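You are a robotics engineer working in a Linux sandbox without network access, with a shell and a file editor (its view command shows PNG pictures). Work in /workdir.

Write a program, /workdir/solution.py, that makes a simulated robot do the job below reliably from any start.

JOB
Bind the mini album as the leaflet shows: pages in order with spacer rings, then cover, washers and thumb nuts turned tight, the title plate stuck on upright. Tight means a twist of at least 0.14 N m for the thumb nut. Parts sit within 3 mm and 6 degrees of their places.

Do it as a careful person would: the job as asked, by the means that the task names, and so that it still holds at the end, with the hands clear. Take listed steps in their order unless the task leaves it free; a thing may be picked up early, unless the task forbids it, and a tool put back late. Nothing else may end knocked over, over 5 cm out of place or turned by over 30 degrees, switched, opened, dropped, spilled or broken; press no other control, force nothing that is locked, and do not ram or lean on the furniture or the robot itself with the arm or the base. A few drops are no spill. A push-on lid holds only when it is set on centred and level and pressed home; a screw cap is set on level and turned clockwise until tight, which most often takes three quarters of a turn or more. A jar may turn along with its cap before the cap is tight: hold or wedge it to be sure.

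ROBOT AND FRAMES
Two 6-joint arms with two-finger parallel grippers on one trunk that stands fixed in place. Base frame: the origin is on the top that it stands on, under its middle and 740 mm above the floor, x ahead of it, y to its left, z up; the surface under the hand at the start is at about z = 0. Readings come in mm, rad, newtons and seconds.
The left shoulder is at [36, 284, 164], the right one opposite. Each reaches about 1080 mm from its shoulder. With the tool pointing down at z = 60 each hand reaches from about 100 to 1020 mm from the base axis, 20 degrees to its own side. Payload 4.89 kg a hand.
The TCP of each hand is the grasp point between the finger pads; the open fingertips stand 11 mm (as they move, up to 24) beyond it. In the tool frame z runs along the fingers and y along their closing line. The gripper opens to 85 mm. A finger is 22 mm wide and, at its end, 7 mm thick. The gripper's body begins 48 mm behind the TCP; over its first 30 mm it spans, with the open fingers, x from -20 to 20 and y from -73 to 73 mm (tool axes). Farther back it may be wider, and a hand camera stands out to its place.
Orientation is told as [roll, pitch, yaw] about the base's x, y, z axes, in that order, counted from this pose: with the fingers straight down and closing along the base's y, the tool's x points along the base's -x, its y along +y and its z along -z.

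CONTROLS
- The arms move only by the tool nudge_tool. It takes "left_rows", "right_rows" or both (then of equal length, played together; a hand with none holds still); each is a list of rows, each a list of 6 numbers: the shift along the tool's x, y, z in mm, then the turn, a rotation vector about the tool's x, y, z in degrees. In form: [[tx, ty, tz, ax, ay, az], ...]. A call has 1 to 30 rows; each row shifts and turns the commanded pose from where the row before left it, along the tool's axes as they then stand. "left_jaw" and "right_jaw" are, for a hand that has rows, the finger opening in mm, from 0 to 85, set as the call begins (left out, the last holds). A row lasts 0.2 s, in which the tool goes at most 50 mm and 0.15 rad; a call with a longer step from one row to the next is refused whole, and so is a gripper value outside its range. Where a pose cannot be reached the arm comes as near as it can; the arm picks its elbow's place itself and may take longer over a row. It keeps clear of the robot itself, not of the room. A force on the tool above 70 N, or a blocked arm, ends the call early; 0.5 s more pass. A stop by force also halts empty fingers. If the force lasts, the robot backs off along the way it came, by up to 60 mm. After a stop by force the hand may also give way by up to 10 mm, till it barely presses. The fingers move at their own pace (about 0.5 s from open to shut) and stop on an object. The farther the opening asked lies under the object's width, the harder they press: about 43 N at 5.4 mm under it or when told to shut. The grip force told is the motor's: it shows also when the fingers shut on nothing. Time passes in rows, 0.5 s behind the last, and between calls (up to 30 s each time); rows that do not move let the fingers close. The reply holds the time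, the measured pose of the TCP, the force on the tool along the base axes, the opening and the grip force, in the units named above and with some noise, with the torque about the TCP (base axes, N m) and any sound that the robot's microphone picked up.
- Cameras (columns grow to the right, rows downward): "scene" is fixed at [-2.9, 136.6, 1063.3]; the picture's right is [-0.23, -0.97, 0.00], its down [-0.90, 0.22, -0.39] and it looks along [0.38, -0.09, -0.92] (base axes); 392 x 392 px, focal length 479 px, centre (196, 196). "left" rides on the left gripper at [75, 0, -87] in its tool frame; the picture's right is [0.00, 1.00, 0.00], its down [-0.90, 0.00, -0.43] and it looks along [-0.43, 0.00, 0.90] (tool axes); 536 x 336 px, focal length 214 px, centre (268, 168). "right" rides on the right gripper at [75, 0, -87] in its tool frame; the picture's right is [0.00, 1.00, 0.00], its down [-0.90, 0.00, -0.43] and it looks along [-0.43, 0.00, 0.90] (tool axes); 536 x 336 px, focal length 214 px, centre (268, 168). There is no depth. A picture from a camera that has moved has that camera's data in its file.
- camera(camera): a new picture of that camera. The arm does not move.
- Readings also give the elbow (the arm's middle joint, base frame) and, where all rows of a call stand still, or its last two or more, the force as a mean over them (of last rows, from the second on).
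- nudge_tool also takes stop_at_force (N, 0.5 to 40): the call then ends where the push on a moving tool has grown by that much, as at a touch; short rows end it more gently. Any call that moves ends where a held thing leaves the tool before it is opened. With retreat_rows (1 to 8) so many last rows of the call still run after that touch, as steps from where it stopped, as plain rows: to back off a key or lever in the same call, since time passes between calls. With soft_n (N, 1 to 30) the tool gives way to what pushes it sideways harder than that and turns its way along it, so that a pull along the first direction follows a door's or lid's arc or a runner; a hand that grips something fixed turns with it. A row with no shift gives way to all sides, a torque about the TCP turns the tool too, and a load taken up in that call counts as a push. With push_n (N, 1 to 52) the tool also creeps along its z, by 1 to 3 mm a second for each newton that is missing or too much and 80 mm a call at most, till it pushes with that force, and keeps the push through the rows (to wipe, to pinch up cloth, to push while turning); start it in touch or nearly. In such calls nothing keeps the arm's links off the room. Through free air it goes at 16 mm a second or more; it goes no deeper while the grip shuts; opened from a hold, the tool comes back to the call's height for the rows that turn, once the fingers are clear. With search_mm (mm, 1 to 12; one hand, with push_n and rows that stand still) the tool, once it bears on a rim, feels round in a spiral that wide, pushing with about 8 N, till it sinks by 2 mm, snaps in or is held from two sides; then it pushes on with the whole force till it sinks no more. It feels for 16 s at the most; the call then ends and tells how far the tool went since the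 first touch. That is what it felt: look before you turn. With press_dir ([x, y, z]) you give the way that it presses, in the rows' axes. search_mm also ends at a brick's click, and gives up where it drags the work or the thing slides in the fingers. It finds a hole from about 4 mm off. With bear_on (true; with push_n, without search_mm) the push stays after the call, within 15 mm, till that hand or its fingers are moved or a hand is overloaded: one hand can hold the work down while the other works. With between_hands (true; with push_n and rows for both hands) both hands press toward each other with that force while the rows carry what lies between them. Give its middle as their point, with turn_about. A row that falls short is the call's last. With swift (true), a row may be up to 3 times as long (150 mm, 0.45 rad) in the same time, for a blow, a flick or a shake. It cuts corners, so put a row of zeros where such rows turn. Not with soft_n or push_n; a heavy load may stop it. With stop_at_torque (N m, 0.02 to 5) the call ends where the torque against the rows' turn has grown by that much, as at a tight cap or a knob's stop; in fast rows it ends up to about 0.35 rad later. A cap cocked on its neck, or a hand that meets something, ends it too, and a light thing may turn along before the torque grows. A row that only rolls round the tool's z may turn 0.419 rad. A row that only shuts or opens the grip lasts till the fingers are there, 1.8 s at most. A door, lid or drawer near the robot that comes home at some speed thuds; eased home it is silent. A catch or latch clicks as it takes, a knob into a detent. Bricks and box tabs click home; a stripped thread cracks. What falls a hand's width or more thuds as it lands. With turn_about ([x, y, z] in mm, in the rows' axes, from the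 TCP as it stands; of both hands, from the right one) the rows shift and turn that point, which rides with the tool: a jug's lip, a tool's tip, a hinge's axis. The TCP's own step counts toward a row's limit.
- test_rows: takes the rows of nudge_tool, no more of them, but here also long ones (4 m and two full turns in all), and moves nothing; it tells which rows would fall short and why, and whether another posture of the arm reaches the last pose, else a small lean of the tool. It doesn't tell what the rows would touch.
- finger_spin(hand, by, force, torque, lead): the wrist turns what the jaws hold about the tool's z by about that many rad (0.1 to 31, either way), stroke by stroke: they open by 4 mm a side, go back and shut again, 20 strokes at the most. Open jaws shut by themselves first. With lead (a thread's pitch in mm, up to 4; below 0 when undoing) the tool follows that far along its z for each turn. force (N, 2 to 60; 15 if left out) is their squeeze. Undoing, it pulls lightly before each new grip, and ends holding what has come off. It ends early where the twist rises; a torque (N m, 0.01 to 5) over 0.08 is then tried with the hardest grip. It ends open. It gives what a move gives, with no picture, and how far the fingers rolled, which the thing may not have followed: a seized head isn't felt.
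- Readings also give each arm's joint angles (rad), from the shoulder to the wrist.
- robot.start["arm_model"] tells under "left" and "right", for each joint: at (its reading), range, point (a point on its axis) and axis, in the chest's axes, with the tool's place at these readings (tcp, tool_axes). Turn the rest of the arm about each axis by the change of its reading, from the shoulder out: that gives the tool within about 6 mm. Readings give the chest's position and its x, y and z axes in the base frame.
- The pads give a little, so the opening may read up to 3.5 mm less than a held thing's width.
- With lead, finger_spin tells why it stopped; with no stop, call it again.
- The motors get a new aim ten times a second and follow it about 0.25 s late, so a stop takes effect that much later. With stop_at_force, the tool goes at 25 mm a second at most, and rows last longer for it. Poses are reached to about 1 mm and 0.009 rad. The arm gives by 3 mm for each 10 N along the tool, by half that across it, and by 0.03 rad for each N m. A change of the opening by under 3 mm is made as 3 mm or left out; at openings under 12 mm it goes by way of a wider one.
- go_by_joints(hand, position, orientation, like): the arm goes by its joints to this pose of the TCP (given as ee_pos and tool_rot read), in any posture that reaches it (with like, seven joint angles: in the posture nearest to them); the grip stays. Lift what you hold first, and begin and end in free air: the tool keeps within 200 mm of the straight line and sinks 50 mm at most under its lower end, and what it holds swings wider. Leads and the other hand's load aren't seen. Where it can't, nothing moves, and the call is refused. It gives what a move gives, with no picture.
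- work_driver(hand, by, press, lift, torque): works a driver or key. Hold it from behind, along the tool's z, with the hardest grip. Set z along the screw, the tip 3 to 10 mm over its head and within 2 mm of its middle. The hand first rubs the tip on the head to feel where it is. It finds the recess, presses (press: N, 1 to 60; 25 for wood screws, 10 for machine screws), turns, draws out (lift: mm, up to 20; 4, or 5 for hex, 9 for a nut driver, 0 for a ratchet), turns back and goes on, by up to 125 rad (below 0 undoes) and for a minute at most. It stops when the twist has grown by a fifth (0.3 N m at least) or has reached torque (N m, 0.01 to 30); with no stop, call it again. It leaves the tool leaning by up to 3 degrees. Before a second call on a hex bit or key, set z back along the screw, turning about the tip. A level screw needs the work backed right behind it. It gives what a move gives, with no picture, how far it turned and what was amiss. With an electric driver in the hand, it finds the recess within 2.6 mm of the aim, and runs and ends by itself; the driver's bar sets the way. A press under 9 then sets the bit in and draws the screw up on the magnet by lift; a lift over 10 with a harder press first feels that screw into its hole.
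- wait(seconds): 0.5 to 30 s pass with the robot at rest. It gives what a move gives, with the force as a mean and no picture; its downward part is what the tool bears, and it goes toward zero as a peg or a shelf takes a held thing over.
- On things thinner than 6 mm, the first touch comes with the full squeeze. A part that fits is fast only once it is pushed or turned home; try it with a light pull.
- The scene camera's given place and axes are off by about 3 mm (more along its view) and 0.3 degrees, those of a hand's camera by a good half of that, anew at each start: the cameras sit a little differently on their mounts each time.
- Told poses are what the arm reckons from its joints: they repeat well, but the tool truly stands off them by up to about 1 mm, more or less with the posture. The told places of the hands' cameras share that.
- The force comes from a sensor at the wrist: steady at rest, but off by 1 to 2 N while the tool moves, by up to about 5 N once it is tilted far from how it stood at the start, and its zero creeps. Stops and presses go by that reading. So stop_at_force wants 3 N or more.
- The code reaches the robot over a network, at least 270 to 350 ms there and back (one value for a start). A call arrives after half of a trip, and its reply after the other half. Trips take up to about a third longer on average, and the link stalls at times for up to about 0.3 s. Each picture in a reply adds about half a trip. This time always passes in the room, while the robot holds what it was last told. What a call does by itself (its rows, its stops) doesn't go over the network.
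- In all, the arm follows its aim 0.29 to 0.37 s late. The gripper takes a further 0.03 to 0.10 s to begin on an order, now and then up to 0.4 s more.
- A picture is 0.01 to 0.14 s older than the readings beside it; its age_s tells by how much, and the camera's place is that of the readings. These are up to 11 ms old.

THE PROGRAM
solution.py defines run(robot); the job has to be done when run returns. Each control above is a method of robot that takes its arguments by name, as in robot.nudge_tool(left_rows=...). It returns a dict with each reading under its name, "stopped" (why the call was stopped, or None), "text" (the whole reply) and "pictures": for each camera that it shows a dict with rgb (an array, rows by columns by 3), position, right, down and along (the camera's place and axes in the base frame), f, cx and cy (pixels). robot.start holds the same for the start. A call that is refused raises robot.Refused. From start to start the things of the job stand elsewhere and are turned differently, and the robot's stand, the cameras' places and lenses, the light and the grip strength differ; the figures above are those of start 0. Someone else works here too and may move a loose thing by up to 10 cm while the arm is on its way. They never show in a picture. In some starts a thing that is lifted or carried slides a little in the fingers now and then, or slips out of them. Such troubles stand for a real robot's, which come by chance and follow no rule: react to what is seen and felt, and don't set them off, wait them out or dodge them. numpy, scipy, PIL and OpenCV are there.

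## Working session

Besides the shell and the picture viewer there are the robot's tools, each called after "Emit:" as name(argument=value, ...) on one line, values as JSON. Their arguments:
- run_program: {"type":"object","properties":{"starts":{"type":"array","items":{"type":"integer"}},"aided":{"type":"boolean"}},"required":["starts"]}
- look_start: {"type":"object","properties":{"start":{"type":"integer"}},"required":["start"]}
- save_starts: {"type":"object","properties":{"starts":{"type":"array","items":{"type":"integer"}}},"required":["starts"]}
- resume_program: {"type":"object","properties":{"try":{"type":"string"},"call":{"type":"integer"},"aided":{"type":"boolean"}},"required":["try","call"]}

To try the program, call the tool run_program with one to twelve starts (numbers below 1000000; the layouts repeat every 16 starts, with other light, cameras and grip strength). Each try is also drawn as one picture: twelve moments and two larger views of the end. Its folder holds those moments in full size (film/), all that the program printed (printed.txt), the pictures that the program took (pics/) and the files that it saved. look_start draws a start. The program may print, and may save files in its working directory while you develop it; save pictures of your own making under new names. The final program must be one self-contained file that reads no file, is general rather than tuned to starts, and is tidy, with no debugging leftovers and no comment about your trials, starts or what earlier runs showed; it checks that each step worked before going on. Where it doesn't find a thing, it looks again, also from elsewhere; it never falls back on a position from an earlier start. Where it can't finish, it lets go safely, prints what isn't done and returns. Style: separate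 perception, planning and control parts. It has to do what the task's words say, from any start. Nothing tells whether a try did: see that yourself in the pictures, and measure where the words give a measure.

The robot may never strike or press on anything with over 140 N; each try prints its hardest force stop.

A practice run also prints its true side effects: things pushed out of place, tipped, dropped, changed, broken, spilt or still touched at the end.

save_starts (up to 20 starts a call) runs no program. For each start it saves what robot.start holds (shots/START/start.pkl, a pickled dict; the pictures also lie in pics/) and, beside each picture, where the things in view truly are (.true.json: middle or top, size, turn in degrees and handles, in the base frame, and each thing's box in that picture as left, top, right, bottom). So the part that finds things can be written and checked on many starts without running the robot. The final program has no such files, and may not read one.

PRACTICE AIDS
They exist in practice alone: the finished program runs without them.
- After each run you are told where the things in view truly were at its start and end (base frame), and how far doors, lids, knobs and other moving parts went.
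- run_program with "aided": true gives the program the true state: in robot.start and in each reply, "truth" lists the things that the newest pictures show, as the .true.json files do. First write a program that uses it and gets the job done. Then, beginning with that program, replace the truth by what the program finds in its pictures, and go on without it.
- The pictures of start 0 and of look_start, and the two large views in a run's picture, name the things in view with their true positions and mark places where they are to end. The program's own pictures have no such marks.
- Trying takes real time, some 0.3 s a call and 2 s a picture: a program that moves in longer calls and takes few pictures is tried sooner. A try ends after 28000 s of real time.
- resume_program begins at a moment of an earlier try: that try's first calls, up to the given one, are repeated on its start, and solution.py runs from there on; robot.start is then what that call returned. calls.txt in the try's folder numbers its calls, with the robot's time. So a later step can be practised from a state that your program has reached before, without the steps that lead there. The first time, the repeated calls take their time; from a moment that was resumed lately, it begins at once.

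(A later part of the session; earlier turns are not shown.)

Emit:
run_program(starts=[1108,1109,1110,1111,1112,1113,1114,1115,1116,1117], aided=true)

```text
start 1108: the program ran to its end; ended at 1851 s after 918 calls; force stops 0; side effects: none; picture: runs/093_start1108/film.png
truly, at the start (base frame, mm): album page middle [370.0, -270.0, 21.0], turned -90.0 degrees; spacer ring middle [414.0, 169.0, 12.0], turned 121.0 degrees; spacer ring middle [234.0, 34.0, 12.0], turned -148.0 degrees; album page middle [265.0, 240.0, 21.0], turned -90.0 degrees; spacer ring middle [229.0, -180.0, 12.0], turned -154.0 degrees; spacer ring middle [307.0, -47.0, 12.0], turned 133.0 degrees; album page middle [470.0, 240.0, 21.0], turned -90.0 degrees; spacer ring middle [385.0, 91.0, 12.0], turned 97.0 degrees; spacer ring middle [224.0, 144.0, 12.0], turned 93.0 degrees; album page middle [265.0, -270.0, 21.0], turned -90.0 degrees; spacer ring middle [158.0, 101.0, 4.0], turned -82.0 degrees; spacer ring middle [249.0, -11.0, 12.0], turned 27.0 degrees; album front cover middle [471.0, -270.0, 18.0], turned -90.0 degrees; title plate middle [370.0, 240.0, 19.0], turned -90.0 degrees; flower washer middle [460.0, 110.0, 18.0], turned -90.0 degrees; flower washer middle [460.0, -140.0, 18.0], turned -90.0 degrees
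truly, at the end (base frame, mm): album page middle [370.0, -15.0, 17.0], turned -90.0 degrees; album page middle [370.0, -15.0, 28.0], turned -90.0 degrees; album page middle [369.0, -15.0, 39.0], turned -90.0 degrees; album page middle [369.0, -15.0, 50.0], turned -91.0 degrees; album front cover middle [370.0, -14.0, 57.0], turned -91.0 degrees; title plate middle [361.0, -15.0, 62.0], turned -91.0 degrees; flower washer middle [389.0, -58.0, 60.0], turned -92.0 degrees; flower washer middle [390.0, 27.0, 60.0], turned -91.0 degrees; thumb nut middle [389.0, -57.0, 68.0], turned 163.0 degrees; thumb nut middle [389.0, 27.0, 68.0], turned -99.0 degrees; album back cover middle [370.0, -15.0, 40.0], turned -90.0 degrees; album project board middle [355.0, -15.0, 8.0], turned -90.0 degrees; album leaflet middle [616.0, -15.0, 133.0], turned -90.0 degrees
The album is bound.

start 1109: the program ran to its end; ended at 1990 s after 1421 calls; force stops 0; side effects: none; picture: runs/093_start1109/film.png
truly, at the start (base frame, mm): album page middle [320.0, -170.0, 21.0], turned -90.0 degrees; spacer ring middle [157.0, -136.0, 12.0], turned -83.0 degrees; spacer ring middle [132.0, 219.0, 8.0], turned 158.0 degrees; album page middle [215.0, 340.0, 21.0], turned -90.0 degrees; spacer ring middle [267.0, 297.0, 12.0], turned -49.0 degrees; album page middle [420.0, 340.0, 21.0], turned -90.0 degrees; spacer ring middle [147.0, 98.0, 12.0], turned -32.0 degrees; spacer ring middle [295.0, 219.0, 12.0], turned 102.0 degrees; album page middle [215.0, -170.0, 21.0], turned -90.0 degrees; spacer ring middle [259.0, 184.0, 12.0], turned 178.0 degrees; spacer ring middle [183.0, -72.0, 12.0], turned -43.0 degrees; album front cover middle [421.0, -170.0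, 18.0], turned -90.0 degrees; title plate middle [320.0, 340.0, 19.0], turned -90.0 degrees; flower washer middle [410.0, 210.0, 18.0], turned -90.0 degrees; flower washer middle [410.0, -40.0, 18.0], turned -90.0 degrees; thumb nut middle [420.0, 145.0, 14.0], turned -90.0 degrees
truly, at the end (base frame, mm): album page middle [319.0, 85.0, 17.0], turned -90.0 degrees; album page middle [320.0, 84.0, 28.0], turned -90.0 degrees; album page middle [320.0, 84.0, 39.0], turned -90.0 degrees; album page middle [320.0, 84.0, 50.0], turned -90.0 degrees; album front cover middle [320.0, 84.0, 57.0], turned -90.0 degrees; title plate middle [312.0, 85.0, 62.0], turned -91.0 degrees; flower washer middle [340.0, 42.0, 60.0], turned -90.0 degrees; flower washer middle [339.0, 126.0, 60.0], turned -91.0 degrees; thumb nut middle [340.0, 42.0, 68.0], turned 130.0 degrees; thumb nut middle [339.0, 126.0, 68.0], turned 168.0 degrees; album back cover middle [320.0, 84.0, 40.0], turned -90.0 degrees; album project board middle [305.0, 85.0, 8.0], turned -90.0 degrees; album leaflet middle [566.0, 85.0, 133.0], turned -90.0 degrees
The album is bound.

start 1110: the program ran to its end; ended at 2107 s after 1100 calls; force stops 0; side effects: none; picture: runs/093_start1110/film.png
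truly, at the start (base frame, mm): album page middle [370.0, -220.0, 21.0], turned -90.0 degrees; spacer ring middle [286.0, 35.0, 12.0], turned -72.0 degrees; spacer ring middle [202.0, -203.0, 12.0], turned 80.0 degrees; album page middle [265.0, 290.0, 21.0], turned -90.0 degrees; spacer ring middle [117.0, 123.0, 4.0], turned 16.0 degrees; spacer ring middle [213.0, -126.0, 12.0], turned -153.0 degrees; album page middle [470.0, 290.0, 21.0], turned -90.0 degrees; spacer ring middle [424.0, -37.0, 12.0], turned 150.0 degrees; spacer ring middle [393.0, 121.0, 12.0], turned 162.0 degrees; album page middle [265.0, -220.0, 21.0], turned -90.0 degrees; spacer ring middle [183.0, 81.0, 8.0], turned 6.0 degrees; spacer ring middle [338.0, 209.0, 12.0], turned -175.0 degrees; album front cover middle [471.0, -220.0, 18.0], turned -90.0 degrees; title plate middle [370.0, 290.0, 19.0], turned -90.0 degrees; flower washer middle [460.0, 160.0, 18.0], turned -90.0 degrees; flower washer middle [460.0, -90.0, 18.0], turned -90.0 degrees
truly, at the end (base frame, mm): album page middle [369.0, 33.0, 19.0], turned -90.0 degrees; album page middle [369.0, 33.0, 30.0], turned -90.0 degrees; album page middle [369.0, 34.0, 41.0], turned -90.0 degrees; album front cover middle [369.0, 34.0, 59.0], turned -91.0 degrees; title plate middle [361.0, 34.0, 64.0], turned -91.0 degrees; flower washer middle [388.0, -8.0, 63.0], turned -92.0 degrees; flower washer middle [389.0, 76.0, 61.0], turned -92.0 degrees; thumb nut middle [389.0, 76.0, 68.0], turned 170.0 degrees; thumb nut middle [388.0, -8.0, 71.0], turned -89.0 degrees; album back cover middle [369.0, 33.0, 42.0], turned -90.0 degrees; album project board middle [354.0, 34.0, 8.0], turned -90.0 degrees; album leaflet middle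 [616.0, 35.0, 133.0], turned -90.0 degrees
The album is bound.

start 1111: the program ran to its end; ended at 1719 s after 847 calls; force stops 0; side effects: none; picture: runs/093_start1111/film.png
truly, at the start (base frame, mm): album page middle [370.0, -270.0, 21.0], turned -90.0 degrees; spacer ring middle [280.0, -105.0, 12.0], turned 92.0 degrees; spacer ring middle [198.0, -89.0, 12.0], turned -112.0 degrees; album page middle [265.0, 240.0, 21.0], turned -90.0 degrees; spacer ring middle [414.0, 250.0, 12.0], turned 118.0 degrees; spacer ring middle [282.0, -13.0, 12.0], turned 85.0 degrees; album page middle [470.0, 240.0, 21.0], turned -90.0 degrees; spacer ring middle [426.0, 340.0, 4.0], turned -175.0 degrees; spacer ring middle [289.0, -66.0, 12.0], turned -109.0 degrees; album page middle [265.0, -270.0, 21.0], turned -90.0 degrees; spacer ring middle [327.0, 339.0, 4.0], turned 91.0 degrees; spacer ring middle [341.0, 84.0, 12.0], turned 81.0 degrees; album front cover middle [471.0, -270.0, 18.0], turned -90.0 degrees; title plate middle [370.0, 240.0, 19.0], turned -90.0 degrees; flower washer middle [460.0, 110.0, 18.0], turned -90.0 degrees; flower washer middle [460.0, -140.0, 18.0], turned -90.0 degrees
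truly, at the end (base frame, mm): album page middle [370.0, -14.0, 17.0], turned -91.0 degrees; album page middle [370.0, -14.0, 28.0], turned -90.0 degrees; album page middle [370.0, -14.0, 39.0], turned -91.0 degrees; album front cover middle [370.0, -14.0, 57.0], turned -91.0 degrees; title plate middle [361.0, -14.0, 62.0], turned -91.0 degrees; flower washer middle [389.0, -57.0, 60.0], turned -90.0 degrees; flower washer middle [390.0, 27.0, 60.0], turned -91.0 degrees; thumb nut middle [389.0, -57.0, 68.0], turned 91.0 degrees; thumb nut middle [390.0, 27.0, 68.0], turned -177.0 degrees; album back cover middle [370.0, -14.0, 40.0], turned -90.0 degrees; album project board middle [355.0, -15.0, 8.0], turned -90.0 degrees; album leaflet middle [616.0, -15.0, 133.0], turned -90.0 degrees
The album is bound.

start 1112: the program ran to its end; ended at 1840 s after 971 calls; force stops 0; side effects: none; picture: runs/093_start1112/film.png
truly, at the start (base frame, mm): album page middle [320.0, -170.0, 21.0], turned -90.0 degrees; spacer ring middle [242.0, 73.0, 12.0], turned -72.0 degrees; album page middle [215.0, 340.0, 21.0], turned -90.0 degrees; spacer ring middle [436.0, -1.0, 12.0], turned 177.0 degrees; spacer ring middle [197.0, 258.0, 12.0], turned -87.0 degrees; album page middle [420.0, 340.0, 21.0], turned -90.0 degrees; spacer ring middle [344.0, 185.0, 12.0], turned -93.0 degrees; album page middle [215.0, -170.0, 21.0], turned -90.0 degrees; spacer ring middle [264.0, 218.0, 12.0], turned 46.0 degrees; spacer ring middle [392.0, 88.0, 12.0], turned -16.0 degrees; album front cover middle [421.0, -170.0, 18.0], turned -90.0 degrees; title plate middle [320.0, 340.0, 19.0], turned -90.0 degrees; flower washer middle [410.0, 210.0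, 18.0], turned -90.0 degrees; flower washer middle [410.0, -40.0, 18.0], turned -90.0 degrees; thumb nut middle [389.0, 249.0, 14.0], turned -90.0 degrees; album leaflet middle [566.0, 85.0, 133.0], turned -90.0 degrees
truly, at the end (base frame, mm): album page middle [319.0, 85.0, 17.0], turned -90.0 degrees; album page middle [319.0, 85.0, 28.0], turned -90.0 degrees; album page middle [319.0, 85.0, 39.0], turned -90.0 degrees; album page middle [319.0, 86.0, 50.0], turned -91.0 degrees; album front cover middle [320.0, 86.0, 57.0], turned -91.0 degrees; title plate middle [312.0, 87.0, 62.0], turned -91.0 degrees; flower washer middle [339.0, 127.0, 60.0], turned 119.0 degrees; flower washer middle [339.0, 43.0, 60.0], turned -90.0 degrees; thumb nut middle [339.0, 127.0, 68.0], turned 157.0 degrees; thumb nut middle [339.0, 43.0, 68.0], turned 164.0 degrees; album back cover middle [320.0, 85.0, 40.0], turned -90.0 degrees; album project board middle [305.0, 85.0, 8.0], turned -90.0 degrees; album leaflet middle [566.0, 85.0, 133.0], turned -90.0 degrees
The album is bound.

start 1113: the program ran to its end; ended at 2467 s after 1347 calls; force stops 1, the hardest at 70 N; side effects: none; picture: runs/093_start1113/film.png
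truly, at the start (base frame, mm): album page middle [320.0, -220.0, 21.0], turned -90.0 degrees; spacer ring middle [338.0, -106.0, 12.0], turned -132.0 degrees; album page middle [215.0, 290.0, 21.0], turned -90.0 degrees; spacer ring middle [202.0, 202.0, 12.0], turned -124.0 degrees; spacer ring middle [172.0, 35.0, 12.0], turned -47.0 degrees; album page middle [420.0, 290.0, 21.0], turned -90.0 degrees; spacer ring middle [273.0, -102.0, 12.0], turned -175.0 degrees; spacer ring middle [121.0, -37.0, 4.0], turned 74.0 degrees; album page middle [215.0, -220.0, 21.0], turned -90.0 degrees; spacer ring middle [523.0, 329.0, 4.0], turned -119.0 degrees; spacer ring middle [294.0, 237.0, 12.0], turned 35.0 degrees; album front cover middle [421.0, -220.0, 18.0], turned -90.0 degrees; title plate middle [320.0, 290.0, 19.0], turned -90.0 degrees; flower washer middle [410.0, 160.0, 18.0], turned -90.0 degrees; flower washer middle [410.0, -90.0, 18.0], turned -90.0 degrees; thumb nut middle [420.0, 95.0, 14.0], turned -90.0 degrees
truly, at the end (base frame, mm): album page middle [320.0, 36.0, 17.0], turned -90.0 degrees; album page middle [320.0, 36.0, 28.0], turned -91.0 degrees; album page middle [320.0, 36.0, 39.0], turned -91.0 degrees; album page middle [320.0, 36.0, 50.0], turned -91.0 degrees; album front cover middle [320.0, 36.0, 57.0], turned -91.0 degrees; title plate middle [314.0, 138.0, 11.0], turned 89.0 degrees; flower washer middle [340.0, 77.0, 60.0], turned -91.0 degrees; flower washer middle [339.0, -6.0, 60.0], turned -133.0 degrees; thumb nut middle [340.0, 77.0, 68.0], turned 159.0 degrees; thumb nut middle [339.0, -7.0, 68.0], turned 39.0 degrees; album back cover middle [320.0, 36.0, 40.0], turned -90.0 degrees; album project board middle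 [305.0, 35.0, 8.0], turned -90.0 degrees; album leaflet middle [566.0, 35.0, 133.0], turned -90.0 degrees
Stopped: the title plate at 59 mm couldn't be bound

start 1114: the program ran to its end; ended at 1815 s after 1010 calls; force stops 0; side effects: none; picture: runs/093_start1114/film.png
truly, at the start (base frame, mm): album page middle [370.0, -170.0, 21.0], turned -90.0 degrees; spacer ring middle [175.0, -15.0, 4.0], turned -7.0 degrees; spacer ring middle [200.0, 131.0, 12.0], turned 75.0 degrees; album page middle [265.0, 340.0, 21.0], turned -90.0 degrees; spacer ring middle [390.0, -80.0, 12.0], turned 72.0 degrees; spacer ring middle [274.0, 31.0, 12.0], turned -16.0 degrees; album page middle [470.0, 340.0, 21.0], turned -90.0 degrees; spacer ring middle [368.0, 262.0, 12.0], turned -67.0 degrees; album page middle [265.0, -170.0, 21.0], turned -90.0 degrees; spacer ring middle [210.0, 79.0, 12.0], turned 86.0 degrees; spacer ring middle [233.0, 119.0, 12.0], turned 168.0 degrees; album front cover middle [471.0, -170.0, 18.0], turned -90.0 degrees; title plate middle [370.0, 340.0, 19.0], turned -90.0 degrees; flower washer middle [460.0, 210.0, 18.0], turned -90.0 degrees; flower washer middle [460.0, -40.0, 18.0], turned -90.0 degrees; thumb nut middle [470.0, 145.0, 14.0], turned -90.0 degrees
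truly, at the end (base frame, mm): album page middle [370.0, 84.0, 17.0], turned -90.0 degrees; album page middle [370.0, 84.0, 28.0], turned -90.0 degrees; album page middle [370.0, 84.0, 39.0], turned -90.0 degrees; album page middle [370.0, 84.0, 50.0], turned -91.0 degrees; album front cover middle [370.0, 84.0, 57.0], turned -91.0 degrees; title plate middle [362.0, 85.0, 62.0], turned -91.0 degrees; flower washer middle [389.0, 43.0, 60.0], turned -89.0 degrees; flower washer middle [390.0, 126.0, 60.0], turned -91.0 degrees; thumb nut middle [390.0, 126.0, 68.0], turned 169.0 degrees; thumb nut middle [389.0, 42.0, 68.0], turned 21.0 degrees; album back cover middle [370.0, 84.0, 40.0], turned -90.0 degrees; album project board middle [355.0, 85.0, 8.0], turned -90.0 degrees; album leaflet middle [616.0, 85.0, 133.0], turned -90.0 degrees
The album is bound.

start 1115: the program ran to its end; ended at 1212 s after 801 calls; force stops 0; side effects: none; picture: runs/093_start1115/film.png
truly, at the start (base frame, mm): album page middle [320.0, -220.0, 21.0], turned -90.0 degrees; spacer ring middle [317.0, -62.0, 12.0], turned -75.0 degrees; album page middle [215.0, 290.0, 21.0], turned -90.0 degrees; spacer ring middle [236.0, 192.0, 12.0], turned 95.0 degrees; spacer ring middle [337.0, -108.0, 12.0], turned -15.0 degrees; album page middle [420.0, 290.0, 21.0], turned -90.0 degrees; spacer ring middle [298.0, 202.0, 12.0], turned -96.0 degrees; spacer ring middle [492.0, -221.0, 4.0], turned -17.0 degrees; album page middle [215.0, -220.0, 21.0], turned -90.0 degrees; spacer ring middle [346.0, 124.0, 12.0], turned 26.0 degrees; album front cover middle [421.0, -220.0, 18.0], turned -90.0 degrees; title plate middle [320.0, 290.0, 19.0],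 turned -90.0 degrees; flower washer middle [410.0, 160.0, 18.0], turned -90.0 degrees; flower washer middle [410.0, -90.0, 18.0], turned -90.0 degrees; thumb nut middle [420.0, 95.0, 14.0], turned -90.0 degrees; album leaflet middle [566.0, 35.0, 133.0], turned -90.0 degrees
truly, at the end (base frame, mm): album page middle [320.0, 34.0, 17.0], turned -90.0 degrees; album page middle [320.0, 34.0, 28.0], turned -90.0 degrees; album page middle [320.0, 34.0, 39.0], turned -90.0 degrees; album page middle [320.0, 34.0, 50.0], turned -90.0 degrees; album front cover middle [321.0, 34.0, 57.0], turned -90.0 degrees; title plate middle [320.0, 290.0, 19.0], turned -90.0 degrees; flower washer middle [340.0, 24.0, 38.0], turned -91.0 degrees; flower washer middle [341.0, 76.0, 60.0], turned -90.0 degrees; thumb nut middle [420.0, 95.0, 14.0], turned -90.0 degrees; album back cover middle [321.0, 34.0, 40.0], turned -90.0 degrees; album project board middle [305.0, 35.0, 8.0], turned -90.0 degrees; album leaflet middle [566.0, 35.0, 133.0], turned -90.0 degrees
Stopped: no loose washer is to be seen

start 1116: the program ran to its end; ended at 1794 s after 873 calls; force stops 0; side effects: none; picture: runs/093_start1116/film.png
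truly, at the start (base frame, mm): album page middle [320.0, -170.0, 21.0], turned -90.0 degrees; spacer ring middle [395.0, 20.0, 12.0], turned -35.0 degrees; spacer ring middle [281.0, -43.0, 12.0], turned 116.0 degrees; album page middle [215.0, 340.0, 21.0], turned -90.0 degrees; spacer ring middle [298.0, 289.0, 12.0], turned 45.0 degrees; spacer ring middle [253.0, -79.0, 12.0], turned 57.0 degrees; album page middle [420.0, 340.0, 21.0], turned -90.0 degrees; spacer ring middle [184.0, 80.0, 12.0], turned 98.0 degrees; spacer ring middle [311.0, 180.0, 12.0], turned 166.0 degrees; album page middle [215.0, -170.0, 21.0], turned -90.0 degrees; spacer ring middle [231.0, 49.0, 12.0], turned -127.0 degrees; spacer ring middle [149.0, 177.0, 12.0], turned -132.0 degrees; album front cover middle [421.0, -170.0, 18.0], turned -90.0 degrees; title plate middle [320.0, 340.0, 19.0], turned -90.0 degrees; flower washer middle [410.0, 210.0, 18.0], turned -90.0 degrees; flower washer middle [410.0, -40.0, 18.0], turned -90.0 degrees
truly, at the end (base frame, mm): album page middle [320.0, 85.0, 17.0], turned -90.0 degrees; album page middle [320.0, 86.0, 28.0], turned -91.0 degrees; album page middle [320.0, 86.0, 39.0], turned -91.0 degrees; album page middle [320.0, 86.0, 50.0], turned -91.0 degrees; album front cover middle [320.0, 86.0, 57.0], turned -91.0 degrees; title plate middle [311.0, 86.0, 62.0], turned -91.0 degrees; flower washer middle [341.0, 127.0, 60.0], turned -92.0 degrees; flower washer middle [340.0, 43.0, 60.0], turned -91.0 degrees; thumb nut middle [340.0, 127.0, 68.0], turned 158.0 degrees; thumb nut middle [339.0, 43.0, 68.0], turned 19.0 degrees; album back cover middle [320.0, 85.0, 40.0], turned -91.0 degrees; album project board middle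 [305.0, 85.0, 8.0], turned -90.0 degrees; album leaflet middle [566.0, 85.0, 133.0], turned -90.0 degrees
The album is bound.

start 1117: the program ran to its end; ended at 1737 s after 830 calls; force stops 0; side effects: none; picture: runs/093_start1117/film.png
truly, at the start (base frame, mm): album page middle [370.0, -270.0, 21.0], turned -90.0 degrees; album page middle [265.0, 240.0, 21.0], turned -90.0 degrees; album page middle [470.0, 240.0, 21.0], turned -90.0 degrees; album page middle [265.0, -270.0, 21.0], turned -90.0 degrees; spacer ring middle [390.0, -140.0, 12.0], turned 11.0 degrees; album front cover middle [471.0, -270.0, 18.0], turned -90.0 degrees; title plate middle [370.0, 240.0, 19.0], turned -90.0 degrees; flower washer middle [460.0, 110.0, 18.0], turned -90.0 degrees; flower washer middle [460.0, -140.0, 18.0], turned -90.0 degrees; thumb nut middle [429.0, 153.0, 14.0], turned 67.0 degrees; thumb nut middle [544.0, 228.0, 6.0], turned -174.0 degrees; album leaflet middle [616.0, -15.0, 133.0], turned -90.0 degrees; album back cover middle [370.0, -15.0, 40.0], turned -90.0 degrees; album project board middle [355.0, -15.0, 8.0], turned -90.0 degrees; cotton napkin middle [354.0, -488.0, 23.0], its own corners [[360.0, -498.0, 1.0], [314.0, -585.0, 1.0], [379.0, -514.0, 1.0], [401.0, -366.0, 1.0]], 21% lying open
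truly, at the end (base frame, mm): album page middle [370.0, -14.0, 17.0], turned -91.0 degrees; album page middle [369.0, -15.0, 28.0], turned -91.0 degrees; album front cover middle [370.0, -14.0, 57.0], turned -91.0 degrees; title plate middle [362.0, -14.0, 62.0], turned -91.0 degrees; flower washer middle [390.0, 27.0, 60.0], turned -92.0 degrees; flower washer middle [389.0, -57.0, 60.0], turned -93.0 degrees; thumb nut middle [390.0, 27.0, 68.0], turned -43.0 degrees; thumb nut middle [389.0, -57.0, 68.0], turned 132.0 degrees; album back cover middle [370.0, -15.0, 40.0], turned -91.0 degrees; album project board middle [355.0, -15.0, 8.0], turned -90.0 degrees; album leaflet middle [616.0, -15.0, 133.0], turned -90.0 degrees
The album is bound.
```

```bash
cd /workdir; ls runs | tail -12; for d in runs/093_*; do echo $d; grep -i torque $d/log.txt | cut -c1-170 | tail -6; done
```

```text
092_start98
092_start99
093_start1108
093_start1109
093_start1110
093_start1111
093_start1112
093_start1113
093_start1114
093_start1115
093_start1116
093_start1117
runs/093_start1108
[1651.3]    torque 0.16 -0.01 -> -0.06 grip 22.3 True
[1665.8]    torque 0.25 -0.05 -> 0.06 grip 21.9 False
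[1677.6]    text l p[389.4 -57.3  88.8] aim[389.04 -57.18  88.69] yaw 11.1 F[0.6, -0.2, -0.2] Tz -0.07 w 20.4 g 21.6 ['stopped in row 10 (left hand): the torque grew by t
[1677.6]    torque 0.16 0.0 -> -0.07 grip 21.6 True
[1691.4]    text l p[389.2 -57.3  88.6] aim[389.12 -57.32  88.71] yaw -22.9 F[0.7, 0.2, -0.6] Tz -0.08 w 20.8 g 21.9 ['stopped in row 27 (left hand): the torque grew by t
[1691.4]    torque 0.25 -0.02 -> -0.08 grip 21.9 True
runs/093_start1109
[1904.0]    text l p[340.7 126.1  88.9] aim[340.42 126.32  88.97] yaw 15.2 F[-0.1, 0.5, -0.1] Tz -0.05 w 20.4 g 37.7 ['stopped in row 9 (left hand): the torque grew by th
[1904.0]    torque 0.25 0.0 -> -0.05 grip 37.7 True
[1913.5]    text l p[340.   42.6  89. ] aim[339.84  42.32  88.99] yaw 28.9 F[1.6, 0.9, -0.2] Tz -0.08 w 20.8 g 38.2 ['stopped in row 3 (left hand): the torque grew by the
[1913.5]    torque 0.16 0.03 -> -0.08 grip 38.2 True
[1920.0]    text l p[340.3  42.6  89.1] aim[339.84  42.34  88.97] yaw 28.3 F[1.6, 0.4, -0.1] Tz -0.17 w 20.8 g 37.7 ['stopped in row 3 (left hand): the torque grew by the
[1920.0]    torque 0.25 -0.02 -> -0.17 grip 37.7 True
runs/093_start1110
[1761.1]    text l p[389.1  75.8  89.8] aim[388.6   75.6   90.41] yaw 15.1 F[0.3, 0.9, 0.0] Tz -0.07 w 20.3 g 22.7 ['stopped in row 6 (left hand): the torque grew by the 
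[1761.1]    torque 0.16 -0.02 -> -0.07 grip 22.7 True
[1775.0]    torque 0.25 -0.03 -> 0.08 grip 23.0 False
[1784.1]    text l p[381.4  -8.6  90.6] aim[381.63  -8.27  90.55] yaw 24.2 F[0.4, -0.2, -0.2] Tz -0.03 w 20.3 g 23.1 ['stopped in row 3 (left hand): the torque grew by th
[1784.1]    torque 0.16 0.01 -> -0.03 grip 23.1 True
[1797.3]    torque 0.25 0.02 -> 0.13 grip 22.9 False
runs/093_start1111
[1463.5]    text l p[389.7  27.6  87.9] aim[389.99  27.92  88.16] yaw 28.2 F[0.8, -0.8, 1.4] Tz -0.08 w 20.8 g 31.6 ['stopped in row 3 (left hand): the torque grew by the
[1463.5]    torque 0.25 0.01 -> -0.08 grip 31.6 True
[1472.8]    text l p[390.4 -56.1  88.3] aim[389.97 -56.02  88.26] yaw 28.2 F[0.6, 0.2, 1.3] Tz -0.12 w 20.4 g 31.5 ['stopped in row 3 (left hand): the torque grew by the 
[1472.8]    torque 0.16 -0.04 -> -0.12 grip 31.5 True
[1479.3]    text l p[389.9 -56.3  88.2] aim[389.79 -55.94  88.22] yaw 26.5 F[1.2, -0.2, 1.1] Tz -0.06 w 20.4 g 31.4 ['stopped in row 3 (left hand): the torque grew by the
[1479.3]    torque 0.25 -0.03 -> -0.06 grip 31.4 True
runs/093_start1112
[1752.3]    text l p[340.3 127.1  88.7] aim[339.85 127.36  88.5 ] yaw 1.4 F[-0.7, 1.2, 1.4] Tz -0.03 w 20.7 g 28.0 ['stopped in row 15 (left hand): the torque grew by the
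[1752.3]    torque 0.25 -0.01 -> -0.03 grip 28.0 True
[1763.6]    text l p[339.2  43.2  88.8] aim[338.76  43.33  88.48] yaw 12.0 F[-0.6, 0.4, 1.1] Tz -0.05 w 20.4 g 27.3 ['stopped in row 10 (left hand): the torque grew by th
[1763.6]    torque 0.16 0.01 -> -0.05 grip 27.3 True
[1773.1]    text l p[339.3  43.1  88.8] aim[338.84  43.27  88.48] yaw 9.2 F[-0.7, 1.1, 0.1] Tz 0.04 w 20.4 g 27.8 ['stopped in row 11 (left hand): the torque grew by the 
[1773.1]    torque 0.25 0.0 -> 0.04 grip 27.8 True
runs/093_start1113
[1891.2]    text l p[339.6  78.   87.8] aim[339.6   78.26  87.85] yaw 27.3 F[0.4, -0.3, -0.1] Tz -0.17 w 20.8 g 35.4 ['stopped in row 3 (left hand): the torque grew by th
[1891.2]    torque 0.25 -0.02 -> -0.17 grip 35.4 True
[1900.5]    text l p[339.5  -6.3  88. ] aim[338.77  -5.73  87.91] yaw 28.0 F[1.9, 0.4, -0.3] Tz -0.15 w 20.8 g 36.3 ['stopped in row 3 (left hand): the torque grew by the
[1900.5]    torque 0.16 0.0 -> -0.15 grip 36.3 True
[1909.7]    text l p[339.   -6.2  87.7] aim[338.65  -5.79  87.83] yaw 7.3 F[2.0, 0.1, -0.5] Tz -0.08 w 20.5 g 35.9 ['stopped in row 12 (left hand): the torque grew by the
[1909.7]    torque 0.25 -0.02 -> -0.08 grip 35.9 True
runs/093_start1114
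[1640.4]    text l p[390.4 126.1  89.1] aim[390.51 125.88  88.89] yaw 15.7 F[0.7, -0.7, 0.1] Tz -0.07 w 20.5 g 34.3 ['stopped in row 8 (left hand): the torque grew by the
[1640.4]    torque 0.25 -0.03 -> -0.07 grip 34.3 True
[1651.1]    text l p[389.5  42.   89.1] aim[389.48  41.78  88.85] yaw 21.4 F[1.9, -0.1, 0.6] Tz -0.2 w 20.5 g 34.0 ['stopped in row 6 (left hand): the torque grew by the 
[1651.1]    torque 0.16 -0.01 -> -0.2 grip 34.0 True
[1659.7]    text l p[389.3  42.2  89.1] aim[389.38  41.84  88.85] yaw 19.9 F[0.8, -0.5, 1.0] Tz -0.06 w 20.5 g 33.6 ['stopped in row 6 (left hand): the torque grew by the
[1659.7]    torque 0.25 -0.03 -> -0.06 grip 33.6 True
runs/093_start1115
runs/093_start1116
[1612.0]    torque 0.16 0.03 -> -0.03 grip 25.5 True
[1626.5]    torque 0.25 0.04 -> 0.18 grip 26.1 False
[1637.0]    text l p[340.2  43.   89. ] aim[340.02  43.15  88.94] yaw 18.3 F[0.7, -0.4, 0.1] Tz -0.02 w 20.4 g 25.7 ['stopped in row 6 (left hand): the torque grew by the
[1637.0]    torque 0.16 0.02 -> -0.02 grip 25.7 True
[1645.5]    text l p[340.2  43.   88.9] aim[340.08  43.09  88.92] yaw 14.2 F[0.0, 0.2, 0.6] Tz 0.01 w 20.4 g 25.4 ['stopped in row 9 (left hand): the torque grew by the a
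[1645.5]    torque 0.25 0.01 -> 0.01 grip 25.4 True
runs/093_start1117
[1557.7]    text l p[390.9  27.5  88.4] aim[390.8   27.64  88.44] yaw 14.8 F[0.9, -0.5, 1.3] Tz -0.03 w 20.4 g 26.4 ['stopped in row 8 (left hand): the torque grew by the
[1557.7]    torque 0.25 -0.02 -> -0.03 grip 26.4 True
[1569.0]    text l p[389.4 -56.7  88.9] aim[388.99 -56.28  88.52] yaw 13.0 F[1.5, 0.5, 1.7] Tz -0.03 w 20.4 g 26.7 ['stopped in row 9 (left hand): the torque grew by the 
[1569.0]    torque 0.16 0.04 -> -0.03 grip 26.7 True
[1579.1]    text l p[389.4 -56.8  88.8] aim[389.05 -56.36  88.56] yaw 7.4 F[1.4, -0.4, 1.7] Tz 0.0 w 20.4 g 27.0 ['stopped in row 12 (left hand): the torque grew by the a
[1579.1]    torque 0.25 0.01 -> 0.0 grip 27.0 True
```

```bash
cd /workdir; wc -l src/*; cat src/f_job.py
```

```text
   130 src/a_head.py
   163 src/b_kit.py
   669 src/c_perception.py
   507 src/d_planning.py
   280 src/e_control.py
   438 src/f_job.py
  2187 total


# ======================================================================================
# The job
# ======================================================================================

ATTEMPTS = 9


class Unfinished(Exception):
    """The job can't be taken any further."""


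def insist(action, *arguments):
    """Do something, and once more if a mishap cuts it short."""
    try:
        action(*arguments)
    except Mishap as mishap:
        print(f"Trying again, as {mishap}")
        action(*arguments)


class Job:
    """Works through the leaflet with one arm at a time, while the other waits out of the way."""

    def __init__(self, robot):
        self.arm, self.other = Arm(robot, "left"), Arm(robot, "right")
        self.other_swing = 0
        self.sheet, *self.to_do = leaflet_steps()       # the uppermost flat part, and what is to come
        self.nuts = [step for step in self.to_do if step.kind is NUT]
        self.layout = self.album = self.grasp = None
        self.is_offered = False                         # whether the part at hand has been brought to its seat

    def run(self):
        insist(self.find_workplace)
        while self.to_do:
            step = self.to_do[0]
            self.bind(step)
            self.layout.bound.append(Sighting(step.kind, self.album @ step.seat))
            if step is self.nuts[-1]:
                insist(self.check_nuts)
            print(f"bound: {self.to_do.pop(0)}")

    # -- the two arms

    def route_to(self, goal):
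        return self.layout.route(self.arm.aim, goal, self.grasp.travel_height if self.grasp else TRAVEL_HEIGHT)

    def travel(self, goal, jaw=None):
        self.arm.move(*self.route_to(goal), jaw=jaw)

    def can_reach(self, *path):
        has_room = not self.layout or all(self.layout.has_room_for_arm(self.arm.side, pose) for pose in path)
        return has_room and self.arm.can_reach(*path)

    def climb(self):
        """Go up to where the way home is free, veering away from the trunk if that hems the arm in."""
        start = self.arm.aim
        for veer in (0, 25, 50, 80):
            above = (start + unit(start.p * (1, 1, 0)) * veer).at_height(max(start.p[2], TRAVEL_HEIGHT))
            if self.can_reach(above, *self.layout.route(above, self.layout.home)):
                self.arm.move(above)
                return

    def swing_other(self, swing):
        if swing != self.other_swing:
            self.travel(self.layout.home)
            self.other.move(park_pose(self.other.side, swing))
            self.other_swing = swing

    def use_arm(self, side):
        if side != self.arm.side:
            self.swing_other(0)
            self.travel(self.layout.home)
            self.arm.move(park_pose(self.arm.side))
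            self.arm, self.other = self.other, self.arm
            self.arm.move(self.layout.home + (40, 0, 80))
            if not self.arm.calibration.done:
                calibrate(self.look_from(survey_poses(self.layout.board, ALBUM_ORBIT)))
            self.measure_album()

    # -- looking

    def look_from(self, poses):
        """Pictures from those of some poses high over the work that the arm can reach."""
        views = []
        for pose in poses:
            way_back = [self.layout.home] if self.layout else []
            for path in ([pose], way_back + [pose])[:1 + len(way_back)]:
                if self.can_reach(*path, *way_back):
                    self.arm.move(*path, jaw=85, leeway=25)
                    views.append(self.arm.look())
                    break
        return views

    def find_workplace(self):
        self.other.rise(400)
        self.other.move(park_pose(self.other.side))
        self.arm.rise(320)
        views, board = [], None
        for pose in OVERVIEWS:
            if board is None:
                views += self.look_from([pose])
                board = find_board(views)
        if board is None:
            raise Unfinished("the board with the back cover isn't to be seen")
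        views += self.look_from(survey_poses(board, SURVEY))
        if not calibrate(views):
            views += self.look_from(survey_poses(board, SECOND_SURVEY))
            calibrate(views)
        self.layout = Layout(refine_board(board, views))
        self.album = self.layout.bound[0].pose @ self.sheet.seat.inv()
        self.take_stock(views, self.layout.board.p, 450)
        self.layout.note_pedestals()
        self.arm.move(self.layout.home)
        self.measure_album()

    def missing_kinds(self):
        """Kinds of which fewer parts are known than are still to be bound."""
        return [kind for kind in LOOSE_KINDS
                if sum(p.kind is kind for p in self.layout.loose) < sum(s.kind is kind for s in self.to_do)]

    def take_stock(self, views, middle, half):
        """Add the missing parts that some views show around a point to the layout."""
        layout = self.layout
        for strays in (False, True):
            search = Search(views, layout.board, middle, half, layout.bound + layout.loose)
            found = search.run(self.missing_kinds(), strays)
            for part in sorted(found, key=lambda p: -p.score - 0.2 * (surface_height(layout.board, p.middle) > 0)):
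                if part.kind in self.missing_kinds() and (not strays or layout.is_plausible(part)):
                    layout.loose.append(layout.at_rest(part))

    def search(self, poses, middle, half):
        self.swing_other(0)
        self.travel(self.layout.home)
        views = self.look_from(poses)
        self.arm.move(self.layout.home)
        self.take_stock(views, middle, half)

    def search_near(self, place):
        self.search(search_poses(self.layout, place), place, 180)

    def search_everywhere(self, views):
        self.use_arm("left")
        self.search(survey_poses(self.layout.board, views), self.layout.board.p, 480)

    def look_for(self, kind):
        """The loose parts of a kind: first those that lie on other things, then the surest and nearest."""
        for views in (None, SURVEY, SECOND_SURVEY):
            if views:
                self.search_everywhere(views)
            parts = [p for p in self.layout.loose if p.kind is kind]
            if parts:
                return sorted(parts, key=lambda p: (not self.layout.is_in_the_way(p), not p.is_level, p.score < 0.7,
                                                    apart(p.middle, self.album.p)))
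        raise Unfinished(f"no loose {kind.name} is to be seen")

    def view_album(self):
        views = []
        for pose in sorted(album_poses(self.album, self.sheet.seat.p[2]), key=lambda p: apart(p.p, self.arm.aim.p)):
            self.travel(pose, jaw=70)
            views.append(self.arm.look())
        return views

    def fit_seated(self, step, views):
        """A part's sighting at its seat, or None if it isn't seen there."""
        seat = self.album.at_height(0) @ step.seat
        part = fit(step.kind, seat, views, (2, 2, 1, 0, 0, 2 * (not step.kind.is_round)), skip="hole")
        is_there = (is_sure(part, 0.5) and np.linalg.norm(part.pose.p - seat.p) < 2.5
                    and abs(wrap(part.pose.yaw - seat.yaw)) < 4)
        return part if is_there else None

    def measure_album(self, views=None):
        """Measure where the posts stand from the uppermost flat part."""
        views, guess = views or self.view_album(), self.album.at_height(0) @ self.sheet.seat
        sheet = best_of(fit(self.sheet.kind, guess, views, (5, 5, 1, 0, 0, 3), spans, skip="hole")
                        for spans in ((4, 3, 2, 2), (9, 6, 4, 2)))
        if is_sure(sheet, 0.55):
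            self.album = sheet.pose @ self.sheet.seat.inv()

    def is_bound(self, step):
        views = self.view_album()
        if step.kind.is_round or step.kind is PLATE:
            self.measure_album(views)
        part = self.fit_seated(step, views)
        if not part:
            views = self.look_from([look_pose(self.album(step.seat.p), 190, yaw) for yaw in (-50, 50)])
            part = self.fit_seated(step, views)
        if part and not step.kind.is_round and step.kind is not PLATE:
            self.sheet = step
        self.measure_album(views)
        if part and step.kind is PLATE:
            return fills_frame(part.pose, views) and is_upright(part.pose, views)
        return bool(part)

    # -- fetching

    def reachable_grasp(self, grasps, step):
        """The first grasp that the working arm can look at, reach and bring to the album, with its look poses."""
        for grasp in grasps:
            over_album = (self.album @ step.seat @ grasp.hold.inv()).at_height(TRAVEL_HEIGHT)
            goal = over_album if grasp.suits_album else self.layout.home
            for is_cramped in (False, True):
                far, near = grasp.look_poses(is_cramped)
                has_room = crowding([far], grasp.opening, self.layout.fixtures) < 3 + 10 * is_cramped
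                onward = self.layout.route(grasp.pose, goal, grasp.travel_height)
                if has_room and self.can_reach(*self.route_to(far), near, grasp.pose, *onward):
                    return grasp, is_cramped
        return None

    def grasps_to_try(self, part):
        """The grasps for a part, or none when it is time to push it elsewhere."""
        is_stubborn = self.layout.balks(part) % 3 == 2 and not self.layout.is_on_pedestal(part)
        return [] if is_stubborn else self.layout.untried_first(plan_grasps(self.layout, part), part)

    def choose_grasp(self, step):
        """Choose a part, an arm and a grasp, and bring that arm into play."""
        parts = self.look_for(step.kind)
        plans = functools.lru_cache(self.grasps_to_try)
        for side, swing in itertools.product(("left", "right"), (0, 45)) if any(map(plans, parts)) else ():
            self.use_arm(side)
            self.swing_other(swing)
            for part in parts:
                choice = self.reachable_grasp(plans(part), step)
                if choice:
                    return choice
        self.layout.loose.remove(parts[0])
        self.push_free(parts[0])
        raise Mishap("neither hand could get at it")

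    def push_free(self, part):
        """Push a part that can't be grasped out of its nook, and see where it has come to lie."""
        is_hooked = hook(part, self.album) is not None
        strokes = [] if is_hooked else self.layout.untried_first(plan_shoves(self.layout, part), part)
        self.layout.balked.append(part.middle)
        for side in (self.arm.side, self.other.side) if strokes else ():
            self.use_arm(side)
            for start, end in strokes:
                if self.can_reach(*self.route_to(start), end, *self.layout.route(end, self.layout.home)):
                    self.travel(start.at_height(max(part.heights[1] + 30, start.p[2])), jaw=0)
                    shove(self.arm, start, end)
                    self.search_near(end.p)
                    return

    def look_closely(self, grasp, is_cramped):
        """Measure a part anew from two poses on the way down to it.

        One that fits the first picture alone has been moved in between, unless a search finds it
        in the same place: then it is only hidden from nearby.
        """
        first_seen, views = grasp.part, []
        for n, (spans, least) in enumerate((((7, 5, 3, 2), 0.6), ((4, 3, 2, 2), 0.74))):
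            pose = grasp.look_poses(is_cramped)[n]
            above = pose.at_height(max(pose.p[2], TRAVEL_HEIGHT - 15))
            self.arm.move(*([above, pose] if n else self.route_to(pose)), jaw=grasp.opening)
            views.append(self.arm.look())
            part = self.layout.at_rest(fit_again(grasp.part, views, spans))
            if is_sure(part, least if grasp.is_square else 0.45) and apart(part.middle, first_seen.middle) < 6:
                grasp.part = part
            elif not (n and grasp.part.score > 0.8 and self.layout.doubts(first_seen)):
                self.layout.doubted.append(first_seen.middle)
                self.search_near(first_seen.middle)
                raise Mishap("it isn't where it was seen")

    def fetch(self, step):
        """Look closely at a part, pick it up and keep the grasp."""
        grasp, is_cramped = self.choose_grasp(step)
        self.layout.loose.remove(grasp.part)
        self.look_closely(grasp, is_cramped)
        planned = grasp
        if not grasp.part.is_level:
            plans = sorted(plan_grasps(self.layout, grasp.part), key=planned.resembles, reverse=True)
            grasp = next((g for g in plans if self.can_reach(*self.route_to(g.backed_off(35)), g.pose)), grasp)
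        if apart(self.arm.aim.p, grasp.backed_off(35).p) > 12 or not planned.resembles(grasp):
            self.travel(grasp.backed_off(35), jaw=grasp.opening)
        self.grasp = grasp
        take(self.arm, grasp)
        freeing = plan_freeing(self.layout, grasp, self.album)
        if freeing:
            self.arm.move(*freeing, step=3.0)

    def set_down(self):
        """Lay the held part down."""
        grasp, kind = self.grasp, self.grasp.part.kind
        for pose in plan_set_downs(self.layout, grasp):
            above, behind = pose + (0, 0, 20), pose @ Pose((0, 0, -BACKING_OFF - 15))
            if self.can_reach(*self.route_to(above), pose, behind, *self.layout.route(behind, self.layout.home)):
                self.travel(above)
                self.arm.lower(pose.p[2] - (0.5 if kind is PLATE else 3), step=0.8)
                self.arm.move(self.arm.aim + (0, 0, 0.5))
                let_go(self.arm, grasp.width)
                return
        raise Unfinished(f"there is no place to set down the {kind.name}")

    def is_holding(self):
        """Whether the part is still in the fingers; the opening doesn't tell for the lightly gripped plate."""
        if not self.grasp or not is_gripping(self.arm, self.grasp.width, self.grasp.leeway):
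            return False
        return (self.grasp.part.kind is not PLATE or self.arm.grip_force(3) > 0.6
                or fit_in_hand(PLATE, self.grasp.hold, self.arm.look()).score > 0.65)

    def recover(self, step):
        """Get the hand free after a mishap; tells whether the part could be settled on its seat, or else finds it."""
        was_taken = bool(self.grasp)
        if was_taken:
            self.layout.balked.append(self.grasp.part.middle)
        self.arm.set_jaw(None)
        if self.is_holding():
            self.set_down()
            self.is_offered = False
        elif was_taken:
            let_go(self.arm, self.grasp.width)
        self.grasp, last_place = None, self.arm.aim.p
        self.climb()
        if self.is_offered and self.settles(step):
            return True
        if was_taken or self.is_offered:
            self.search_near(last_place)
            if step.kind in self.missing_kinds():
                if not self.is_offered and apart(last_place, self.album(step.seat.p)) < 30 and self.settles(step):
                    return True
                self.search_everywhere(SURVEY)
        self.measure_album()
        self.is_offered = False
        return False

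    # -- binding

    def checked_hold(self):
        """Where the part sits in the fingers by a new picture."""
        kind, hold = self.grasp.part.kind, self.grasp.hold
        part = fit_in_hand(kind, hold, self.arm.look())
        if not self.is_holding() or part.score < 0.4 or np.linalg.norm(part.pose.p - hold.p) > 1.8:
            raise Mishap("it has shifted in the fingers")
        return part.pose

    def put_on(self, step):
        """Carry the held part to the album and let it go on its seat."""
        arm, kind, seat = self.arm, step.kind, self.album @ step.seat
        self.travel((seat @ self.grasp.hold.inv()).at_height(TRAVEL_HEIGHT))
        seated = seat @ self.checked_hold().inv()
        rise = seated.p[2] - step.seat.p[2]
        self.is_offered = True
        if kind is PLATE:
            arm.move(seated + (0, 0, 4))
            arm.lower(seated.p[2] - 0.7)
        else:
            arm.move(seated.at_height(STUD_TOP + rise + 2.5))
            ledges = [STUD_TOP + rise, SHAFT_TOP + rise]
            if kind is NUT:
                slide_on(arm, kind, ledges[:1], THREAD_START + rise)
            else:       # under a washer the fingertips reach the cover first, and it drops the rest of the way
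                slide_on(arm, kind, ledges, seated.p[2] - kind.grip_tips * (kind is WASHER))
        check_grip(arm, kind)
        self.grasp = None
        if kind is NUT:
            self.screw_down(step)
        let_go(arm, kind.grip_width)
        if kind is PLATE:
            self.stick_on(step)

    def nut_pose(self, step):
        return tool(self.album(step.seat.p + (0, 0, NUT.grip_tips + tip_length(NUT.grip_width))), self.album.yaw)

    def screw_down(self, step):
        pose = self.nut_pose(step)
        for _ in range(7):
            if self.arm.spin(THREAD_PITCH, pose + (0, 0, 2.5)) and tighten(self.arm, pose):
                return
        raise Mishap("the nut doesn't turn tight")

    def check_nuts(self):
        """Try both nuts again, since drawing one tight can slacken the other."""
        for step in self.nuts:
            self.travel(self.nut_pose(step), jaw=NUT.grip_width + JAW_ROOM)
            if not tighten(self.arm, self.nut_pose(step)):
                self.screw_down(step)

    def stick_on(self, step):
        self.arm.set_jaw(0)
        insist(press_on, self.arm, self.album(step.seat.p + (0, 0, PLATE.size[2])), self.album.yaw)

    def settle(self, step):
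        """Finish the work on a part that was let go at its seat, in case it is there."""
        if step.kind is PLATE:
            self.travel(self.arm.aim.at_height(TRAVEL_HEIGHT))
            self.stick_on(step)
        elif step.kind is NUT:
            self.travel(self.nut_pose(step) + (0, 0, 4), jaw=NUT.grip_width + JAW_ROOM)
            self.arm.set_jaw(NUT.grip_width - 8)
            if is_gripping(self.arm, NUT.grip_width):
                self.screw_down(step)
            let_go(self.arm, NUT.grip_width)
        else:
            for y in (step.seat.p[1],) if step.kind.is_round else (POST_Y, -POST_Y):
                pose = tool(self.album((0, y, step.seat.p[2] + step.kind.rise + tip_length(ASTRIDE))), self.album.yaw)
                self.travel(pose.at_height(TRAVEL_HEIGHT), jaw=ASTRIDE)
                rub_down(self.arm, pose)

    def settles(self, step):
        with contextlib.suppress(Mishap):
            self.settle(step)
        return self.is_bound(step)

    def bind(self, step):
        """Bring a part to its seat and see that it is there, mending mishaps on the way."""
        self.is_offered = False
        for attempt in range(ATTEMPTS):
            try:
                if attempt and self.recover(step):
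                    return
                self.fetch(step)
                if not self.grasp.suits_album:
                    raise Mishap("it has to be laid down and taken anew")
                self.put_on(step)
                if self.is_bound(step):
                    return
                raise Mishap("it isn't seen on its seat")
            except Mishap as mishap:
                print(f"{step}: {mishap}")
        raise Unfinished(f"the {step} couldn't be bound")

    def withdraw(self):
        """Let go of whatever is held and take the hand clear of the work."""
        if self.layout:
            if self.is_holding():
                self.set_down()
            self.travel(self.layout.home + (0, 0, 100), jaw=60)


def run(robot):
    job = Job(robot)
    for stage in (job.run, job.withdraw):
        try:
            stage()
        except (Unfinished, Mishap, robot.Refused) as reason:
            print(f"Stopped: {reason}")
    print("Not done: " + "; ".join(map(str, job.to_do)) if job.to_do else "The album is bound.")
```

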